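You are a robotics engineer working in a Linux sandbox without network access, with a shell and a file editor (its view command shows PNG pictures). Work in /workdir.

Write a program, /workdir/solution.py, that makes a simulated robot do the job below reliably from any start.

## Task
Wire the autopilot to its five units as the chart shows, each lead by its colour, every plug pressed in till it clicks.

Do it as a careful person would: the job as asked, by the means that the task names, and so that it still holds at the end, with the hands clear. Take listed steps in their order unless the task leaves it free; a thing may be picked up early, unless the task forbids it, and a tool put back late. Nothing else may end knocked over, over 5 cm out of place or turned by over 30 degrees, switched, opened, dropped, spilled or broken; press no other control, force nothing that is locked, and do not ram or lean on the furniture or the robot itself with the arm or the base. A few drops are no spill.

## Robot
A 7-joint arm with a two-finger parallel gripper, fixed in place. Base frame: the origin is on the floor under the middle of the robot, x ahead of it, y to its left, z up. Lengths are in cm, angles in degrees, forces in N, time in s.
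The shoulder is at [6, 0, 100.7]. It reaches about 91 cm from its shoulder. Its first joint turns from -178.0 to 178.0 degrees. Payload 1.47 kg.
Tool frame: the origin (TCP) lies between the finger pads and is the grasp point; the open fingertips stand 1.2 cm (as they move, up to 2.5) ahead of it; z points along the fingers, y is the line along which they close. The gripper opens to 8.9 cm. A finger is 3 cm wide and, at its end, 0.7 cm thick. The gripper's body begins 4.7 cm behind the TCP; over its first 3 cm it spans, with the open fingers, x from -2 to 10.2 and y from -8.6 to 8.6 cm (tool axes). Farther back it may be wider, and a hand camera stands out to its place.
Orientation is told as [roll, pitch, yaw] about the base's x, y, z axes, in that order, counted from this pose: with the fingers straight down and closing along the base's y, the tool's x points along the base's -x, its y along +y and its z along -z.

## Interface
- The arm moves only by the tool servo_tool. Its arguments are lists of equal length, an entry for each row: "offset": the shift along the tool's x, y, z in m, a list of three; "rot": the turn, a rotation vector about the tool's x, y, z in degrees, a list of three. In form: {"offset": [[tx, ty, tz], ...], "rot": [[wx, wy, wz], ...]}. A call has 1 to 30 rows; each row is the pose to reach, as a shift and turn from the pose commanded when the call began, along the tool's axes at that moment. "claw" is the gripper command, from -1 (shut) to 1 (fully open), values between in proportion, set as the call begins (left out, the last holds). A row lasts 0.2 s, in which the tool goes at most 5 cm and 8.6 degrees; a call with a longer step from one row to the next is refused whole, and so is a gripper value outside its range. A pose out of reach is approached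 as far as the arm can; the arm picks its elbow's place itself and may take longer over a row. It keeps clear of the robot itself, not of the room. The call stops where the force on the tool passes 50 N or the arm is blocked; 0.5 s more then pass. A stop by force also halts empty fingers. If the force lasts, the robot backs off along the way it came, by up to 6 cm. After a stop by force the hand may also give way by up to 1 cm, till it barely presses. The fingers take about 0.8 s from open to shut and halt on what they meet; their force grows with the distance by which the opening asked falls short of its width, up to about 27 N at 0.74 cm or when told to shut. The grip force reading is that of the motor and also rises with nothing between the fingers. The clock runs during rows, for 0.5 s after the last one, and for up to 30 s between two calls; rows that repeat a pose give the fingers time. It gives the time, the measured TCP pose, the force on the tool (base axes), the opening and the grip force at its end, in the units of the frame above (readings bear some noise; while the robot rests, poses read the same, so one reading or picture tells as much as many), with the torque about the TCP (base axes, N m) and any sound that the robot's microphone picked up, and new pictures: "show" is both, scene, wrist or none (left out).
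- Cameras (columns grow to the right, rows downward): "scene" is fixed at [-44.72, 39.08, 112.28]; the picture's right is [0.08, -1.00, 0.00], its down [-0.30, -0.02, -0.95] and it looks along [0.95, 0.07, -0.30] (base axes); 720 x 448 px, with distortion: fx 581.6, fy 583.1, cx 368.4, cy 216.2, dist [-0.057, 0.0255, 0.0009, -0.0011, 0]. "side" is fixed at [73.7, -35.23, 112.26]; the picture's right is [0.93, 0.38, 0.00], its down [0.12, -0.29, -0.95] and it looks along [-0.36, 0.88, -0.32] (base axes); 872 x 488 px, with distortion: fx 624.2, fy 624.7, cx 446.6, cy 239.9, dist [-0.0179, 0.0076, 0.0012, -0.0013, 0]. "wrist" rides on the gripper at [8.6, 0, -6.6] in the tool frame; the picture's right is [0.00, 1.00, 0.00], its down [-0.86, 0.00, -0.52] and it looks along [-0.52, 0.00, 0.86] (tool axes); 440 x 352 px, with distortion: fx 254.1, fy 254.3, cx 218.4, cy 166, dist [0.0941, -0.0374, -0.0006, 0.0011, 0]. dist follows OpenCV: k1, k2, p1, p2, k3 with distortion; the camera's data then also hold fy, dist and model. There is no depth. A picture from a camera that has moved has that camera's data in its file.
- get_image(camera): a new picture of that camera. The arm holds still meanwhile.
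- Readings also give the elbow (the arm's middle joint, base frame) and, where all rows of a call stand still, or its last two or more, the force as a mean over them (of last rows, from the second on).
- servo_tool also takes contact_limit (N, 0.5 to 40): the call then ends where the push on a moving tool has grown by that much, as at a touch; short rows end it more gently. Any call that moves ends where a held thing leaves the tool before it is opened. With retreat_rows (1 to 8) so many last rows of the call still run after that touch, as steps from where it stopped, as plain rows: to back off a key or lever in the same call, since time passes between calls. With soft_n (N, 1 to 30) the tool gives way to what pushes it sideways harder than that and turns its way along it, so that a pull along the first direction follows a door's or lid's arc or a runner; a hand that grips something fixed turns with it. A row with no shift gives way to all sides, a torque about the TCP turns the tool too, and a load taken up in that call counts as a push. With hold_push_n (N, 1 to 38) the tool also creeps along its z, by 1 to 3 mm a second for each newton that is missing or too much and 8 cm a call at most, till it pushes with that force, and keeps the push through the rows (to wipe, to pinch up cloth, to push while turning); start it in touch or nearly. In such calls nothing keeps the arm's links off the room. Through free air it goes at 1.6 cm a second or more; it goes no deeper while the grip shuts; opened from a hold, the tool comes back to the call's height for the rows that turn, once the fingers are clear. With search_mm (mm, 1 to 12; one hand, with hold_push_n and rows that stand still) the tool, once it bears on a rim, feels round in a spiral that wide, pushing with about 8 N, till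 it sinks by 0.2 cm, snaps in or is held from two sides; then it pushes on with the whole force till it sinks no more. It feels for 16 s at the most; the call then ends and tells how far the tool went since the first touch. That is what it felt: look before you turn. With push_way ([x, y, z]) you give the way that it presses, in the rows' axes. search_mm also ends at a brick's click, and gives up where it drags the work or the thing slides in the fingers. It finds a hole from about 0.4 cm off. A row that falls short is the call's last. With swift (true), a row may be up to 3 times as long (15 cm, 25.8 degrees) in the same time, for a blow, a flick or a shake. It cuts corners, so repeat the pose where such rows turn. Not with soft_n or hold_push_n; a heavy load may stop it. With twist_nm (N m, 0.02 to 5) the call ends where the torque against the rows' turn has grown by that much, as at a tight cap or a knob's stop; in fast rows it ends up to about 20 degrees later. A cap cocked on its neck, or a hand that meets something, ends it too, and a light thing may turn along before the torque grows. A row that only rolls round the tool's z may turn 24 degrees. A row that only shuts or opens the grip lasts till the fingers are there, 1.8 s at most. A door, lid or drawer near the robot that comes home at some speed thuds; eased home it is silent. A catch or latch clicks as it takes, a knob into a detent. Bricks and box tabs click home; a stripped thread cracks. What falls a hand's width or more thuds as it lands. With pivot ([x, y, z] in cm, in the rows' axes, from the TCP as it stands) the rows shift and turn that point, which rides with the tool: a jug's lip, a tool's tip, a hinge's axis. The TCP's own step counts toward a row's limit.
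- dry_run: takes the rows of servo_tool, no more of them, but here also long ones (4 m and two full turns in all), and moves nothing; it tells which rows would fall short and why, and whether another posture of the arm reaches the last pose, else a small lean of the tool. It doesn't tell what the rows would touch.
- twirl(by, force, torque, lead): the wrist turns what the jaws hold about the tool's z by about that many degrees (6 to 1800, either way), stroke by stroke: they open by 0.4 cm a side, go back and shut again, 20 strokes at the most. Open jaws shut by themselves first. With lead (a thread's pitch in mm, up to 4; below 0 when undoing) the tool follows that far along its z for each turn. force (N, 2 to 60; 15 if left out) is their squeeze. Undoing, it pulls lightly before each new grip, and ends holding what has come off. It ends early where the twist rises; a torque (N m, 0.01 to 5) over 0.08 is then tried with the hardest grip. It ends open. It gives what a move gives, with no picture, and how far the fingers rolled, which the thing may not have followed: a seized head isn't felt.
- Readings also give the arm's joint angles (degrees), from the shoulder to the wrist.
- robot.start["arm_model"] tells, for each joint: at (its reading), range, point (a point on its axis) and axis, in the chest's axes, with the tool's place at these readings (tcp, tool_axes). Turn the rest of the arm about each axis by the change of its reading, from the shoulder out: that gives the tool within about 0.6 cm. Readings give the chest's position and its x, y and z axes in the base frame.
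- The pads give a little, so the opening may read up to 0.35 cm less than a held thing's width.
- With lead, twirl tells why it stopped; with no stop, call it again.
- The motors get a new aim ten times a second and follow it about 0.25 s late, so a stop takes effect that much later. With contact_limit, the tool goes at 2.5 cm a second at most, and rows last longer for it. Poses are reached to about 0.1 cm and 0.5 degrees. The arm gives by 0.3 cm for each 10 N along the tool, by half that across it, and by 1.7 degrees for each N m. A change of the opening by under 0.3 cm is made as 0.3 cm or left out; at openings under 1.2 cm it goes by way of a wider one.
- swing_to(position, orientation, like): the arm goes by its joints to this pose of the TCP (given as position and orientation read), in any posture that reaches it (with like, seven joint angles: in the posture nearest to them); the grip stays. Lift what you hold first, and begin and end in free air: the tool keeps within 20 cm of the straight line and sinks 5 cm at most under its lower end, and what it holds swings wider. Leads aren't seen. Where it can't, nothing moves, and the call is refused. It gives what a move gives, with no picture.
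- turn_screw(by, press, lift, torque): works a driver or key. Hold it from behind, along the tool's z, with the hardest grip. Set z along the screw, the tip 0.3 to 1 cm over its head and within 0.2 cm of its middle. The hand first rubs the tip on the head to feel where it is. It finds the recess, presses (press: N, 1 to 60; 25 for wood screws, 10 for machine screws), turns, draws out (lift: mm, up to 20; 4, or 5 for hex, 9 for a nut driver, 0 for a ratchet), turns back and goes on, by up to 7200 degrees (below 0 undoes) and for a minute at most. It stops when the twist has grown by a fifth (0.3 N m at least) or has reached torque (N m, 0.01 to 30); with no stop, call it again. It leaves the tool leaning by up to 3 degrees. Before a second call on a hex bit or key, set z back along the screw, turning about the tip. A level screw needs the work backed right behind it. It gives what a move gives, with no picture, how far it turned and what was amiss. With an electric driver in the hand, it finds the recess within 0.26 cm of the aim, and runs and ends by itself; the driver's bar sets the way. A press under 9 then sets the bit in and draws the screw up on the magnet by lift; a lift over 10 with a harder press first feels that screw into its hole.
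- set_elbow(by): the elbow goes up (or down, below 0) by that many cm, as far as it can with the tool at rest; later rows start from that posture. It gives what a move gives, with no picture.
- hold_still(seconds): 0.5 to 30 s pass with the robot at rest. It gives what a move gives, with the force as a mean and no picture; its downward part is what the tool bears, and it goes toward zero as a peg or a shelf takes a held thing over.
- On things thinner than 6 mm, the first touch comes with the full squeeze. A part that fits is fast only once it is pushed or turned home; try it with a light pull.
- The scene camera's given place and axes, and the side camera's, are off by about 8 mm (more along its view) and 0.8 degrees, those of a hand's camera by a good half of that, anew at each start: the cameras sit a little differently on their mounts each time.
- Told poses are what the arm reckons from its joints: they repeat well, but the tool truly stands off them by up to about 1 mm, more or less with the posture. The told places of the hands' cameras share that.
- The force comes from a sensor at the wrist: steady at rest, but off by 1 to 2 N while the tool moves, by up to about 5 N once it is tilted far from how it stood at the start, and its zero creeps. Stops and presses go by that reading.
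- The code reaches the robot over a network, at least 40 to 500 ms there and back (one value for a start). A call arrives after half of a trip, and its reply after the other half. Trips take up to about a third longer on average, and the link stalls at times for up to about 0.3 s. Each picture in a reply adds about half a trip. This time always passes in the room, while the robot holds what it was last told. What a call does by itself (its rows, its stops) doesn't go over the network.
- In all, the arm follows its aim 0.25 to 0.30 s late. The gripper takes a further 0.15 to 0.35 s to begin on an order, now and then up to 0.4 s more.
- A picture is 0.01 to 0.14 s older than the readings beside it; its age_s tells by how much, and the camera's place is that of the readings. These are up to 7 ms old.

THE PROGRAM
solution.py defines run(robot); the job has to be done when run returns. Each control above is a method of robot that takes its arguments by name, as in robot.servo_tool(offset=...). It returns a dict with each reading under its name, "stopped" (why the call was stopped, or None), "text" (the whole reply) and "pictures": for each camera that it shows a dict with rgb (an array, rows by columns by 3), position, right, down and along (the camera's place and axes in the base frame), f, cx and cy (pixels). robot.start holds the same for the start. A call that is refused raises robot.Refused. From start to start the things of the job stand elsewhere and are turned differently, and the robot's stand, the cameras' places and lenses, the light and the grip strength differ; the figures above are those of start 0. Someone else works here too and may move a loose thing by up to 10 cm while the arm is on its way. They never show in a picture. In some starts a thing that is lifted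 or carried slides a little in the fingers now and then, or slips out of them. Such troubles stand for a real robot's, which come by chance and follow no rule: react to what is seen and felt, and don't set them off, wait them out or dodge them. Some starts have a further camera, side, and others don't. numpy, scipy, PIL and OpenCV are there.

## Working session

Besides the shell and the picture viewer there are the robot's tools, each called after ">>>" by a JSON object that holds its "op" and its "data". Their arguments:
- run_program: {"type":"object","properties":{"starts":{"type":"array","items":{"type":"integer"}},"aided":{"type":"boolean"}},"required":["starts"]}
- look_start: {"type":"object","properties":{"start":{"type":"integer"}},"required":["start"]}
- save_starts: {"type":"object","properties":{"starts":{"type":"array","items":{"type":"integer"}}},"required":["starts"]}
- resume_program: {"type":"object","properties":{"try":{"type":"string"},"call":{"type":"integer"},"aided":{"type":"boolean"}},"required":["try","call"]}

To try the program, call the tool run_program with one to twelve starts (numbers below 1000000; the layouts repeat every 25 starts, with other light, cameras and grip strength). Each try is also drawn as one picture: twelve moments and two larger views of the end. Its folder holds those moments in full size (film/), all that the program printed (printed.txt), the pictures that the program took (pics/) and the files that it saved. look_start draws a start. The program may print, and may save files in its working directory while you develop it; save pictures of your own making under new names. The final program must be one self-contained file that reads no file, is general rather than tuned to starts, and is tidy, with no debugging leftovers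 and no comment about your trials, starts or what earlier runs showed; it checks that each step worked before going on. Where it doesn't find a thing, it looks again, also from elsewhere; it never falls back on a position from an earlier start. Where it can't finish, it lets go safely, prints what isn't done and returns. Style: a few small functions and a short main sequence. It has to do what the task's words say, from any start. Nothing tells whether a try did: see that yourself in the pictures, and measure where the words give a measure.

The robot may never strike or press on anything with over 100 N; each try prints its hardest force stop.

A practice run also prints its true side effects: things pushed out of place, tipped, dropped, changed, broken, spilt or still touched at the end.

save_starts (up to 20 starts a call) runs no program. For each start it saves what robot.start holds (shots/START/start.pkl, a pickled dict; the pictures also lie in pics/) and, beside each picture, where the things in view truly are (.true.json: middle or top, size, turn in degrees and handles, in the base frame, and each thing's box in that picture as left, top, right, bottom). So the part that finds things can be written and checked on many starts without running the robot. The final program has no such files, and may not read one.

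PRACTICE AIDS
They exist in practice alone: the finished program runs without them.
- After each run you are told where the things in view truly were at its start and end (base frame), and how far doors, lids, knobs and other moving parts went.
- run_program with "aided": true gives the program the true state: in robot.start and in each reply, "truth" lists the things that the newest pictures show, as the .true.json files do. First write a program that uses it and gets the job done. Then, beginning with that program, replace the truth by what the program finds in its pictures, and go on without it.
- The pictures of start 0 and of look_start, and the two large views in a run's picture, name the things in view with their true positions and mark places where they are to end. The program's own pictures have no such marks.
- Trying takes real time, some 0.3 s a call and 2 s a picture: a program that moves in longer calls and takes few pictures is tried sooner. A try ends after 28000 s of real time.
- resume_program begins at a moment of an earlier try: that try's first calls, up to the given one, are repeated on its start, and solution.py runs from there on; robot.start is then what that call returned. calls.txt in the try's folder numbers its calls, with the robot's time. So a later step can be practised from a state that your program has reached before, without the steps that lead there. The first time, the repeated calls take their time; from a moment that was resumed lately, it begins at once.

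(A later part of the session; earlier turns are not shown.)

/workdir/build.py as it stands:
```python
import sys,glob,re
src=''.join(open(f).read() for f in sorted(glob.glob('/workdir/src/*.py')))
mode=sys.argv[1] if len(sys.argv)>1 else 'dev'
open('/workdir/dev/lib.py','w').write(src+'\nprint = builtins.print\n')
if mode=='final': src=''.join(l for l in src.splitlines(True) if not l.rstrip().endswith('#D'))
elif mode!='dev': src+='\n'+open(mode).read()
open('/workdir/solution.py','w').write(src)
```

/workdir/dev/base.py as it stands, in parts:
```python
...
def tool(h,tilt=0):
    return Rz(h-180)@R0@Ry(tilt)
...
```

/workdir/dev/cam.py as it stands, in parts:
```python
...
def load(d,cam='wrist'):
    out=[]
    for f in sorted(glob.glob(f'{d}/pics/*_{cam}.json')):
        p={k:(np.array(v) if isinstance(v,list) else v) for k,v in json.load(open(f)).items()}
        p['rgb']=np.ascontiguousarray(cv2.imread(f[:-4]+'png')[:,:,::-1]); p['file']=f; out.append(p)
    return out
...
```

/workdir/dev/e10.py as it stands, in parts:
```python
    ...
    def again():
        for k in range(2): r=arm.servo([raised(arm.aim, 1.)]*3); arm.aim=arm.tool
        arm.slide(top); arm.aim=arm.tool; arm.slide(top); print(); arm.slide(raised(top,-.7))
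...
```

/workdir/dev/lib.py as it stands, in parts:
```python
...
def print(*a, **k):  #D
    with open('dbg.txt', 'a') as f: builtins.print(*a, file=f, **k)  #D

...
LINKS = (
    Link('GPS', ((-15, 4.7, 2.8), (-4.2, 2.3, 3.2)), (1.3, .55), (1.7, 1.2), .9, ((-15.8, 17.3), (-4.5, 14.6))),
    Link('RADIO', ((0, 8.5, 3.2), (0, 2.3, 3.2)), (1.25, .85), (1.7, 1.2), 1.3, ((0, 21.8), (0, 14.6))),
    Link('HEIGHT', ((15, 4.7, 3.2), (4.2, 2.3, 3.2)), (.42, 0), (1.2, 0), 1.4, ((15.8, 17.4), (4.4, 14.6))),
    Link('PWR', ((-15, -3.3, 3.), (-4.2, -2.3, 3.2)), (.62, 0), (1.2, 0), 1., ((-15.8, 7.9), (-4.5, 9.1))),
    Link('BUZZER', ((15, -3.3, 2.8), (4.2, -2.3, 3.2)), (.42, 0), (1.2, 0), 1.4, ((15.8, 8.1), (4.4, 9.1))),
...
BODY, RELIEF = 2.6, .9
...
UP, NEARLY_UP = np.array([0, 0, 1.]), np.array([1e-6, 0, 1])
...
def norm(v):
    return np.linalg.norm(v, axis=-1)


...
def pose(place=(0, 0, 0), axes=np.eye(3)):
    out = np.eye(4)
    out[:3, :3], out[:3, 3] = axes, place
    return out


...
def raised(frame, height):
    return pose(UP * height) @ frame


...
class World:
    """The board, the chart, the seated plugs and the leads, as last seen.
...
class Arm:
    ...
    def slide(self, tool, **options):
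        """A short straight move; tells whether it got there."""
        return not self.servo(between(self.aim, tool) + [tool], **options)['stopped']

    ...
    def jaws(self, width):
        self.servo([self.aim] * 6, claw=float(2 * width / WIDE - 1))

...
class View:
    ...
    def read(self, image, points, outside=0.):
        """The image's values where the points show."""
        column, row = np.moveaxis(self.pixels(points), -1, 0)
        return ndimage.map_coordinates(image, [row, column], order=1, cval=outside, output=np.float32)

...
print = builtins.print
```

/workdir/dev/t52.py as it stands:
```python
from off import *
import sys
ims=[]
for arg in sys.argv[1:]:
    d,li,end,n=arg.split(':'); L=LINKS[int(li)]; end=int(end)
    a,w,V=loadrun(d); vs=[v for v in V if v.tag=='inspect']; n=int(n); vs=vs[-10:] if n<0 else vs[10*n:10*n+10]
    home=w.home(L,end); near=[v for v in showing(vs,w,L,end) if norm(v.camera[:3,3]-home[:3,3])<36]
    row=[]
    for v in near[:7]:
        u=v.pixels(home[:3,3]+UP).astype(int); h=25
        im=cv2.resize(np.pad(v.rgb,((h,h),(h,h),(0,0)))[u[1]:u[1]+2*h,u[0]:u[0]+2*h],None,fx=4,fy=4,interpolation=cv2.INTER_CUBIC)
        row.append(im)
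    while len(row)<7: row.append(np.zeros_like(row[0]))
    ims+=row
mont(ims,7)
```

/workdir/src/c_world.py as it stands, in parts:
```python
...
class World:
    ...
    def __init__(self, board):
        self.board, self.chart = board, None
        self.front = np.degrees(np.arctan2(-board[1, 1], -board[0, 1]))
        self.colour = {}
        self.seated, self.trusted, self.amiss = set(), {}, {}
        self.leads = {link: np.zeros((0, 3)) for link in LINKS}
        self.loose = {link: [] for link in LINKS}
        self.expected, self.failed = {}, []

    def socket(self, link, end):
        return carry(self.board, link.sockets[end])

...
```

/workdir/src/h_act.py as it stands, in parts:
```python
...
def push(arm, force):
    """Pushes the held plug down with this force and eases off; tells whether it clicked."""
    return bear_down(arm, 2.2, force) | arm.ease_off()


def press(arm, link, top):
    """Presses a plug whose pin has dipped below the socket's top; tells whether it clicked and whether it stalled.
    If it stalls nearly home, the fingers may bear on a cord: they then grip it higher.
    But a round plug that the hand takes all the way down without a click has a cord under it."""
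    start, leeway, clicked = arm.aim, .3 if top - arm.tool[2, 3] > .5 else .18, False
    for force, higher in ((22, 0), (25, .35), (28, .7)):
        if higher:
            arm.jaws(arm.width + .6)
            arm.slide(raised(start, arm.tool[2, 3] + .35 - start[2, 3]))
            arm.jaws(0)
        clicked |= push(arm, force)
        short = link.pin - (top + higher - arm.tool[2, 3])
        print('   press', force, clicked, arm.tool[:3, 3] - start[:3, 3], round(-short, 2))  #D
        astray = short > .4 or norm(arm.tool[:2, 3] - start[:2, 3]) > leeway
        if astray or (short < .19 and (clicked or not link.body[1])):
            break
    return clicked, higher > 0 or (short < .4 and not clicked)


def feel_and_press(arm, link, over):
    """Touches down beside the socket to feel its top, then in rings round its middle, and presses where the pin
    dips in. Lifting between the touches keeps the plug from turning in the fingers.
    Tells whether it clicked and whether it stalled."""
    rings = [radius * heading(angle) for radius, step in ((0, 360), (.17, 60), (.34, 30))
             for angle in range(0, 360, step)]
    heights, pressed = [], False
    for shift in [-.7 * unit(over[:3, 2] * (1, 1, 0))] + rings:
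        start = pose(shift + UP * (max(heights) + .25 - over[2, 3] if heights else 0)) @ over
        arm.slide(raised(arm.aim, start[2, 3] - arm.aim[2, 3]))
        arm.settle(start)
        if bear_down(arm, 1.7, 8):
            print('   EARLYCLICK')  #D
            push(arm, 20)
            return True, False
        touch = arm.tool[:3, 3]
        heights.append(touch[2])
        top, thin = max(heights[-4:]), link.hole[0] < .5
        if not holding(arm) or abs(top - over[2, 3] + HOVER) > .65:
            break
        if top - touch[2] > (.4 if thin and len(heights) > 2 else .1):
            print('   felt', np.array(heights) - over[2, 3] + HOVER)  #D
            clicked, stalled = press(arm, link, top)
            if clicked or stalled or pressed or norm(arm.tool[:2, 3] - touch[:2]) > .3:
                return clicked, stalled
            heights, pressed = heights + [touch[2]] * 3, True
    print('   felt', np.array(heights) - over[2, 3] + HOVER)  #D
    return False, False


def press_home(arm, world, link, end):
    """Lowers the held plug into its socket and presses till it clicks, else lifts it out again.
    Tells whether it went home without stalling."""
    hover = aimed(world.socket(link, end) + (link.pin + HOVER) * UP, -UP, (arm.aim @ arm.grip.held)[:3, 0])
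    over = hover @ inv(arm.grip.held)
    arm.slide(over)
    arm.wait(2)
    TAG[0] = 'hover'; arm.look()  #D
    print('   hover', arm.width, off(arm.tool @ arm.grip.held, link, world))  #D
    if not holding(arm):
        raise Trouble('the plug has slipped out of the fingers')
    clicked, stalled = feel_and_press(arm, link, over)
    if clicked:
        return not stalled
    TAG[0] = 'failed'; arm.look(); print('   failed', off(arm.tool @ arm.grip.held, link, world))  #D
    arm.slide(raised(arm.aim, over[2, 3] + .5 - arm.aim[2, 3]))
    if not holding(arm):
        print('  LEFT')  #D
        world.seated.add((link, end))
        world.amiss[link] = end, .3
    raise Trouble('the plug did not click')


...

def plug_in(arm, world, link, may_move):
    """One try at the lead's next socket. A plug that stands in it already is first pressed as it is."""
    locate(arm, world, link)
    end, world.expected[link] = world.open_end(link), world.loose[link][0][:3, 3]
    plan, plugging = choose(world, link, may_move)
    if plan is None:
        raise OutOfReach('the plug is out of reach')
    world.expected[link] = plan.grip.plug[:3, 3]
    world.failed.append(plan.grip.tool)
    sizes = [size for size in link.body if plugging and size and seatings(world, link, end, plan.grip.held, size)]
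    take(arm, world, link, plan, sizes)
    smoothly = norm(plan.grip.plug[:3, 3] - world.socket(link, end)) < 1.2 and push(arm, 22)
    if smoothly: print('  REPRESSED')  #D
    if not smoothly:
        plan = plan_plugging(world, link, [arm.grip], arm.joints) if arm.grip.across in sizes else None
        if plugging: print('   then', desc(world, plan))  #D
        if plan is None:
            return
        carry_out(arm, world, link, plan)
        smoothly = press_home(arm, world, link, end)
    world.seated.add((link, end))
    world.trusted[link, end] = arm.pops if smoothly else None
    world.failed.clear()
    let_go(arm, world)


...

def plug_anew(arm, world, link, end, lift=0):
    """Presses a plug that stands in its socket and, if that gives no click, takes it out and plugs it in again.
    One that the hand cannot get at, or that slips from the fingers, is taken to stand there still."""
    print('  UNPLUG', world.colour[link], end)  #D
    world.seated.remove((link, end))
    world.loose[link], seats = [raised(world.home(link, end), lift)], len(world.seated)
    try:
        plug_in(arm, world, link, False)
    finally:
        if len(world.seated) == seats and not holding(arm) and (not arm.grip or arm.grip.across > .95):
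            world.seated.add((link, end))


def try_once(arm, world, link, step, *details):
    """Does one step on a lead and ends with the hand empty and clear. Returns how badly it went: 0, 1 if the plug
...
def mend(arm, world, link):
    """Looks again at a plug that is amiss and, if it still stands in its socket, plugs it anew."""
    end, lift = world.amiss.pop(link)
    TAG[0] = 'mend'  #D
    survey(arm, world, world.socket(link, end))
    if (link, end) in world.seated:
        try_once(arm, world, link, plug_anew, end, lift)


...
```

View /workdir/dev/v.png

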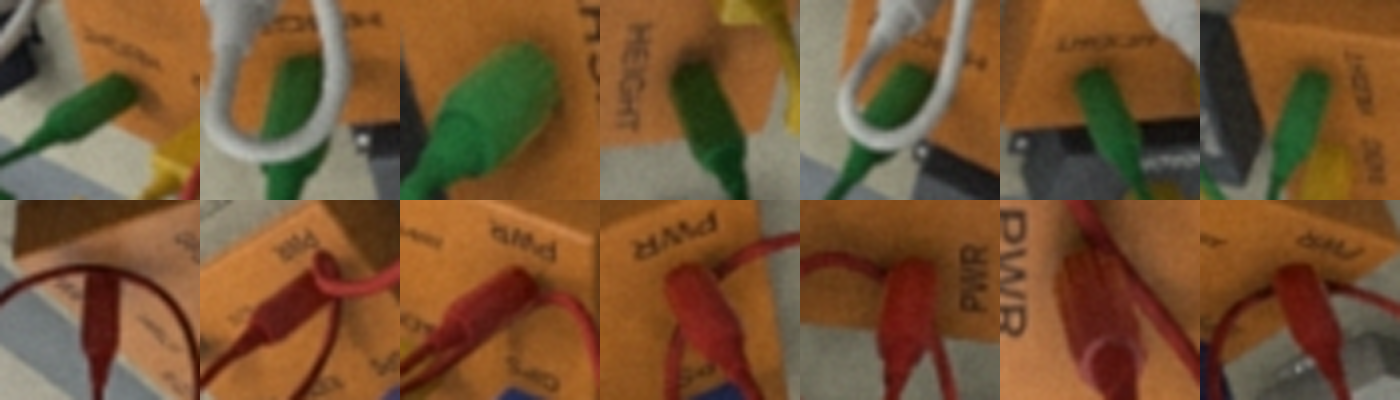

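```bash
cd /workdir && grep -v 'ready\|wind\|^   then\|^board\|lifts\|LIFTED' runs/057_start353/dbg.txt | cut -c1-140 | awk '/^(green|red|white) /{s=1} /^(yellow|blue) |UNPLUG/{s=0} !s' | head -100; cd dev; python3 t52.py 057_start353:1:1:0 057_start353:1:0:0 057_start353:1:0:1
```

```text
yellow 0 plan c29 g8 a35A b-1 w1.7 at[-26  11] y15 dip-0 roll0 rest[0 0] y-104 move none t 123.4 n 26
   grip 1.72 [ 0.   -0.05 -0.03] true[-0.04  0.03  0.12] tilt 90 vs 90
   hover 1.72 true[0.18 0.07 0.12] tilt 16 vs 0
   felt [ 0.04  0.02 -0.01 -0.   -0.02 -0.   -0.02 -0.04 -0.04 -0.03 -0.03 -0.03 -0.06 -0.06 -0.07 -0.06 -0.06 -0.1  -0.06 -0.05]
   failed true[0.46 0.06 0.03] tilt 23 vs 0
  TROUBLE the plug did not click t 293.5
RADIO: the plug did not click
   put c29 g8 a35A b-1 w1.7 at[0 9] y11 dip90 roll-0 rest[24  2] y-9
   laid [0.09 0.08 0.36]
yellow 0 plan c26 g0 a35A b-1 w1.2 at[23  4] y12 dip22 roll-7 rest[0 0] y-171 move none t 344.9 n 34
   grip 1.21 [ 0.02  0.01 -0.02] true[-0.02  0.03  0.1 ] tilt 66 vs 68
   hover 1.21 true[-0.05 -0.02  0.11] tilt 5 vs 0
   felt [ 0.11 -0.58]
   press 22 True [-0.17  0.13 -0.69] 0.08
yellow 1 plan c5 g1 a28A b0 w1.2 at[1 0] y-123 dip-0 roll-0 move none t 458.1 n 41
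   grip 1.21 [ 0.02 -0.02 -0.04] true[ 0.01 -0.01  0.27] tilt 91 vs 90
   hover 1.21 true[-0.   -0.03  0.29] tilt 1 vs 0
   felt [ 0.23 -0.57]
   press 22 True [ 0.05 -0.07 -0.54] 0.04
   rise stopped 15.0 8.0 stopped in row 1: the force on the tool changed by as much as was aske
   rise stopped 16.0 7.0 stopped in row 1: the force on the tool changed by as much as was aske
   rise stopped 16.0 6.0 stopped in row 1: the force on the tool changed by as much as was aske
   rise stopped 16.0 7.0 stopped in row 1: the force on the tool changed by as much as was aske
   rise stopped 14.0 8.0 stopped in row 1: the force on the tool changed by as much as was aske
blue 0 plan c14 g5 a43A b1 w1.7 at[-22   6] y-2 dip0 roll-0 rest[-31  14] y85 move none t 572.7 n 48
   grip 1.68 [ 0.01  0.02 -0.01] true[-0.04 -0.03  0.19] tilt 90 vs 90
   hover 1.72 true[0.  0.  0.2] tilt 1 vs 0
   felt [ 0.13 -0.01]
   press 22 True [-0.08 -0.15 -0.9 ] 0.14
blue 1 plan c21 g9 a60B b0 w1.7 at[-32  17] y157 dip-0 roll-0 move none t 669.7 n 55
   grip 1.72 [-0.01  0.01  0.02] true[-0.04  0.01  0.08] tilt 90 vs 90
   hover 1.68 true[0.01 0.07 0.1 ] tilt 0 vs 0
   felt [-0.67]
   failed true[-6.09  6.83  1.72] tilt 18 vs 0
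  LEFT
  TROUBLE the plug did not click t 721.8
GPS: the plug did not click
  UNSEATED b1 4
blue 1 plan c9 g1 a60B b-1 w1.2 at[-11   8] y46 dip73 roll1 move none t 748.9 n 63
   grip 1.21 [-0.01  0.05  0.01] true[ 0.02  0.01 -0.03] tilt 19 vs 17
   hover 1.21 true[ 0.07  0.03 -0.1 ] tilt 2 vs 0
   felt [-0.09 -0.15 -0.11 -0.11 -0.29]
   press 22 True [ 0.07 -0.06 -0.71] -0.01
  UNPLUG yellow 1
yellow 1 plan c5 g4 a60B b-1 w1.2 at[0 2] y0 dip90 roll0 move none t 1513.0 n 129
   grip 1.21 [-0.03  0.02 -0.03] true[0.05 0.02 0.11] tilt 4 vs 0
   HEARD pop 1537.7
   hover 1.21 true[0.17 0.02 0.09] tilt 4 vs 0
   felt [ 0.12 -0.08]
   press 22 False [ 0.08 -0.07 -0.73] -0.37
   press 25 False [ 0.2   0.12 -0.58] -0.17
   failed true[ 0.14 -0.    0.25] tilt 5 vs 3
  TROUBLE the plug did not click t 1578.5
RADIO: the plug did not click
   put none
yellow 1 plan c13 g0 a60B b-1 w1.7 at[0 2] y-155 dip85 roll5 move none t 1614.0 n 136
   grip 1.72 [ 0.04 -0.    0.08] true[0.01 0.02 0.27] tilt 7 vs 5
   hover 1.72 true[0.02 0.05 0.27] tilt 6 vs 0
   felt [0.28 0.14]
   press 22 False [-0.04 -0.   -0.69] -0.47
   felt [ 0.28  0.14  0.14  0.14  0.14  0.11  0.17  0.27  0.26 -0.4 ]
   press 22 False [-0.05 -0.01 -0.27] -0.37
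   press 25 True [ 0.06  0.06 -0.48] 0.19
  UNPLUG yellow 0
yellow 0 plan c2 g0 a60B b-1 w1.2 at[0 8] y0 dip90 roll0 move none t 1835.5 n 160
   grip 1.21 [-0.01  0.02 -0.01] true[-0.05 -0.05  0.13] tilt 4 vs 0
   HEARD pop 1859.5
   hover 1.21 true[-0.49 -0.02  0.42] tilt 6 vs 0
   felt [0.17 0.33 0.3  0.31 0.31 0.33 0.3  0.3  0.34 0.35 0.36 0.35 0.32 0.34 0.33 0.31 0.3  0.31 0.27 0.28]
   failed true[-0.51  0.04  0.36] tilt 3 vs 0
  TROUBLE the plug did not click t 1976.4
RADIO: the plug did not click
   put none
yellow 0 plan c49 g8 a43A b1 w1.7 at[-1 12] y70 dip55 roll23 move none t 2018.7 n 167
   grip 1.72 [-0.02 -0.09  0.03] true[ 0.09 -0.    0.16] tilt 35 vs 35
   hover 1.72 true[ 0.18 -0.03  0.31] tilt 5 vs 0
   felt [ 0.28 -0.46]
   press 22 True [-0.08 -0.07 -0.8 ] 0.24
All five leads are wired.
t 2195.7
```

View /workdir/dev/v.png

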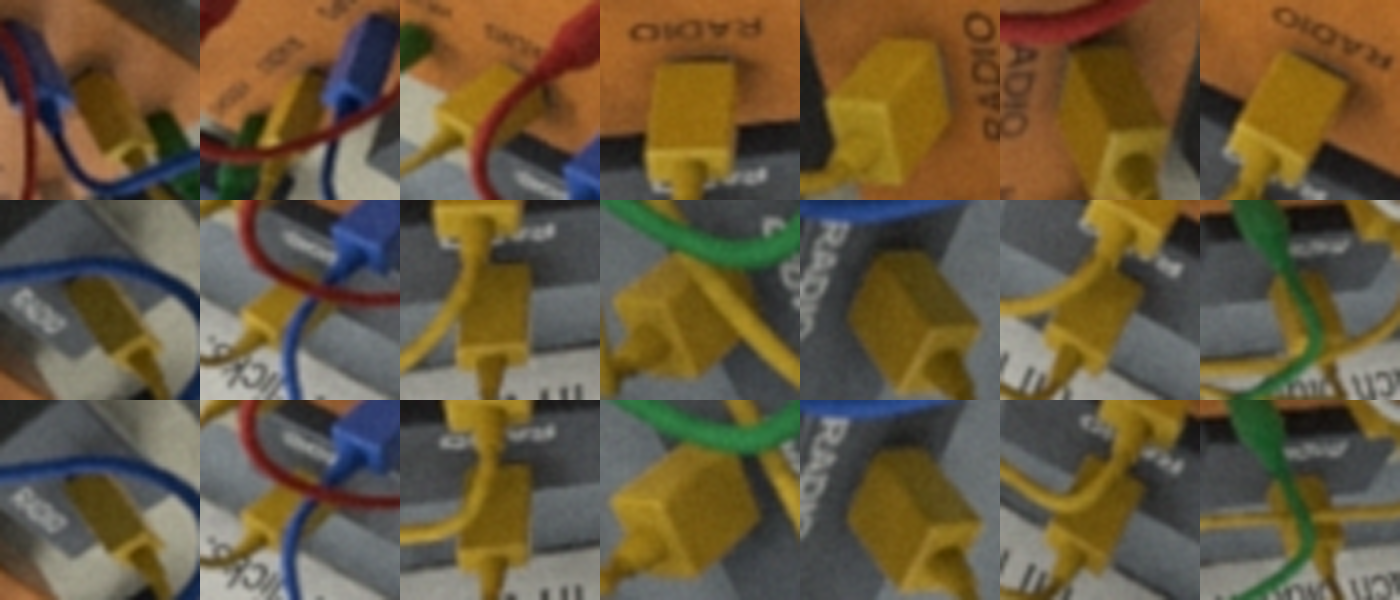

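```bash
cd /workdir && python3 - <<'EOF'
def sub(fn, old, new, cnt=1):
    s=open(fn).read()
    assert s.count(old)==cnt, (fn, s.count(old), old)
    open(fn,'w').write(s.replace(old,new))
def between(fn,a,b,new):
    s=open(fn).read(); i=s.index(a); j=s.index(b,i); open(fn,'w').write(s[:i]+new+s[j:])
H,C='src/h_act.py','src/c_world.py'
between(H,'def press(arm','def feel_and_press','''def grip_higher(arm, above):
    """Takes a new, higher hold of the plug in the socket, with the hand over or under this pose."""
    arm.jaws(arm.width + .6)
    arm.slide(raised(above, arm.tool[2, 3] + .35 - above[2, 3]))
    arm.jaws(0)


def press(arm, link, top):
    """Presses a plug whose pin has dipped below the socket's top; tells whether it clicked and whether it stalled.
    If it stalls nearly home, the fingers may bear on a cord: they then grip it higher. But a round plug that the
    hand takes all the way down without a click has a cord under it. One that clicks with the hand too high or too
    low has stuck or slid, and gets another push."""
    start, leeway = arm.aim, .3 if top - arm.tool[2, 3] > .5 else .18
    for force, higher in ((22, 0), (25, .35), (28, .7)):
        if higher:
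            grip_higher(arm, start)
        clicked = push(arm, force)
        short = link.pin - (top + higher - arm.tool[2, 3])
        print('   press', force, clicked, arm.tool[:3, 3] - start[:3, 3], round(-short, 2))  #D
        astray = short > .4 or norm(arm.tool[:2, 3] - start[:2, 3]) > leeway
        if clicked or astray or (short < .19 and not link.body[1]):
            break
    if clicked and not higher and not -.37 < short < .13:
        print('   AGAIN')  #D
        grip_higher(arm, start)
        push(arm, 20)
    return clicked, higher > 0 or (short < .4 and not clicked)


''')
sub(H,'''        world.amiss[link] = end, .3
''','''        world.amiss[link] = end, .3
        world.pressed_again.add((link, end))
''')
sub(H,'''def plug_in(arm, world, link, may_move):
    """One try at the lead's next socket. A plug that stands in it already is first pressed as it is."""''',
'''def plug_in(arm, world, link, may_move, may_pull=True):
    """One try at the lead's next socket. A plug that stands in it already is pressed as it is and, if that gives
    no click and it may be pulled, taken out and plugged in again."""''')
sub(H,"< 1.2 and push(arm, 22)\n","< 1.2 and (push(arm, 22) or not may_pull)\n")
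sub(H,'''def plug_anew(arm, world, link, end, lift=0):
    """Presses a plug that stands in its socket and, if that gives no click, takes it out and plugs it in again.
''','''def plug_anew(arm, world, link, end, lift=0, may_pull=True):
    """Goes to work again on a plug that stands in its socket.
''')
sub(H,"        plug_in(arm, world, link, False)\n","        plug_in(arm, world, link, False, may_pull)\n")
sub(H,'''    """Looks again at a plug that is amiss and, if it still stands in its socket, plugs it anew."""''',
'''    """Looks again at a plug that is amiss. If it still stands in its socket, it is pressed again the first time,
    and taken out and plugged anew the next."""''')
sub(H,'''        try_once(arm, world, link, plug_anew, end, lift)
''','''        try_once(arm, world, link, plug_anew, end, lift, (link, end) in world.pressed_again)
        world.pressed_again ^= {(link, end)}
''')
sub(C,"self.seated, self.trusted, self.amiss = set(), {}, {}","self.seated, self.trusted, self.amiss, self.pressed_again = set(), {}, {}, set()")
EOF
python3 build.py; sed -n '/^def plug_in(/,/^def put_down/p;/^def plug_anew/,/^def try_once/p' src/h_act.py; grep -n 'arm was stopped' -B3 runs/057_start351/dbg.txt runs/057_start359/dbg.txt runs/056_start319/dbg.txt runs/056_start348/dbg.txt | cut -c6-190
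```

```text
def plug_in(arm, world, link, may_move, may_pull=True):
    """One try at the lead's next socket. A plug that stands in it already is pressed as it is and, if that gives
    no click and it may be pulled, taken out and plugged in again."""
    locate(arm, world, link)
    end, world.expected[link] = world.open_end(link), world.loose[link][0][:3, 3]
    plan, plugging = choose(world, link, may_move)
    if plan is None:
        raise OutOfReach('the plug is out of reach')
    world.expected[link] = plan.grip.plug[:3, 3]
    world.failed.append(plan.grip.tool)
    sizes = [size for size in link.body if plugging and size and seatings(world, link, end, plan.grip.held, size)]
    take(arm, world, link, plan, sizes)
    smoothly = norm(plan.grip.plug[:3, 3] - world.socket(link, end)) < 1.2 and (push(arm, 22) or not may_pull)
    if smoothly: print('  REPRESSED')  #D
    if not smoothly:
        plan = plan_plugging(world, link, [arm.grip], arm.joints) if arm.grip.across in sizes else None
        if plugging: print('   then', desc(world, plan))  #D
        if plan is None:
            return
        carry_out(arm, world, link, plan)
        smoothly = press_home(arm, world, link, end)
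    world.seated.add((link, end))
    world.trusted[link, end] = arm.pops if smoothly else None
    world.failed.clear()
    let_go(arm, world)


def put_down(arm, world, link):
def plug_anew(arm, world, link, end, lift=0, may_pull=True):
    """Goes to work again on a plug that stands in its socket.
    One that the hand cannot get at, or that slips from the fingers, is taken to stand there still."""
    print('  UNPLUG', world.colour[link], end)  #D
    world.seated.remove((link, end))
    world.loose[link], seats = [raised(world.home(link, end), lift)], len(world.seated)
    try:
        plug_in(arm, world, link, False, may_pull)
    finally:
        if len(world.seated) == seats and not holding(arm) and (not arm.grip or arm.grip.across > .95):
            world.seated.add((link, end))


def try_once(arm, world, link, step, *details):
057_start351/dbg.txt-54-   ready 0.9 0.96 [-0.    0.03 -0.09] true[-0.01 -0.04  0.16] tilt 90 vs 90
057_start351/dbg.txt-55-   grip 1.16 [-0.08 -0.   -0.12] true[-0.01 -0.12  0.12] tilt 90 vs 90
057_start351/dbg.txt-56-   then c10 g4 a14A b1 w1.2 at[-27  -3] y11 dip-0 roll0 rest[-31  -1] y-1
057_start351/dbg.txt:57:  TROUBLE the arm was stopped: the held thing left the tool; the commanded pose is now the measured one t 900.4
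057_start351/dbg.txt:58:PWR: the arm was stopped: the held thing left the tool; the commanded pose is now the measured one

057_start359/dbg.txt-48-   then c19 g11 a35A b0 w1.7 at[-34  10] y-177 dip0 roll-0
057_start359/dbg.txt-49-   wind 77.0 [ 23. -77.] 18.0
057_start359/dbg.txt-50-   HEARD thud 657.4
057_start359/dbg.txt:51:  TROUBLE the arm was stopped: the held thing left the tool; the commanded pose is now the measured one t 657.4
057_start359/dbg.txt:52:GPS: the arm was stopped: the held thing left the tool; the commanded pose is now the measured one

056_start319/dbg.txt-63-   grip 1.12 [-0.01  0.02 -0.02] true[-0.04  0.01  0.2 ] tilt 86 vs 90
056_start319/dbg.txt-64-   then c8 g0 a14A b-1 w1.2 at[-30   6] y177 dip0 roll-0
056_start319/dbg.txt-65-   wind 132.0 [ 35. -35.] 17.0
056_start319/dbg.txt:66:  TROUBLE the arm was stopped: the held thing left the tool; the commanded pose is now the measured one t 980.4
056_start319/dbg.txt:67:PWR: the arm was stopped: the held thing left the tool; the commanded pose is now the measured one

056_start348/dbg.txt-72-   grip 1.12 [ 0.05 -0.03  0.01] true[-0.01 -0.01  0.04] tilt 89 vs 90
056_start348/dbg.txt-73-   then c7 g2 a14A b1 w1.2 at[30  5] y-2 dip0 roll0
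056_start348/dbg.txt-74-   wind 125.0 [-37. 125.] 16.0
056_start348/dbg.txt:75:  TROUBLE the arm was stopped: the held thing left the tool; the commanded pose is now the measured one t 1276.9
056_start348/dbg.txt:76:BUZZER: the arm was stopped: the held thing left the tool; the commanded pose is now the measured one
```

```bash
cd /workdir && python3 - <<'EOF'
def sub(fn, old, new, cnt=1):
    s=open(fn).read()
    assert s.count(old)==cnt, (fn, s.count(old), old)
    open(fn,'w').write(s.replace(old,new))
H='src/h_act.py'
sub(H,"< 1.2 and (push(arm, 22) or not may_pull)\n","< 1.2 and push(arm, 22)\n")
sub(H,"    if not smoothly:\n        plan = plan_plugging","    if may_pull and not smoothly:\n        plan = plan_plugging")
EOF
python3 build.py; cat > ends.py <<'EOF'
# true end heights of the plugs, from the last truth in an aided run's log
import sys,glob,pickle,numpy as np
sys.path.insert(0,'/workdir/dev')
from lib import World,LINKS,BODY,UP,norm
import builtins
for d in sorted(glob.glob(f'/workdir/runs/{sys.argv[1]}_*')):
    D=pickle.load(open(d+'/log.pkl','rb')); w=World(D['board']); out=[]
    for L,c in zip(LINKS,('blue','yellow','green','red','white')):
        for e in (0,1):
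            s=w.socket(L,e)+UP*(BODY-L.pin)/2
            T=[t for l in D['log'][-10:] for t in l.get('truth') or [] if t['name']==c+' plug' and norm(t['centre']-s)<1.5]
            z=T[-1]['centre'][2]-s[2] if T else np.nan
            if not abs(z)<.13 or T[-1]['tilt']>3: out.append(f"{c[0]}{e} {z:.2f}/{T[-1]['tilt'] if T else ''}")
    builtins.print(d[-12:],*out)
EOF
python3 ends.py 057
```

```text
057_start350
057_start351
057_start353 g1 0.16/1
057_start354
057_start359
057_start360
057_start361
057_start363
057_start364 r1 0.18/5
057_start366
057_start369
057_start370
```

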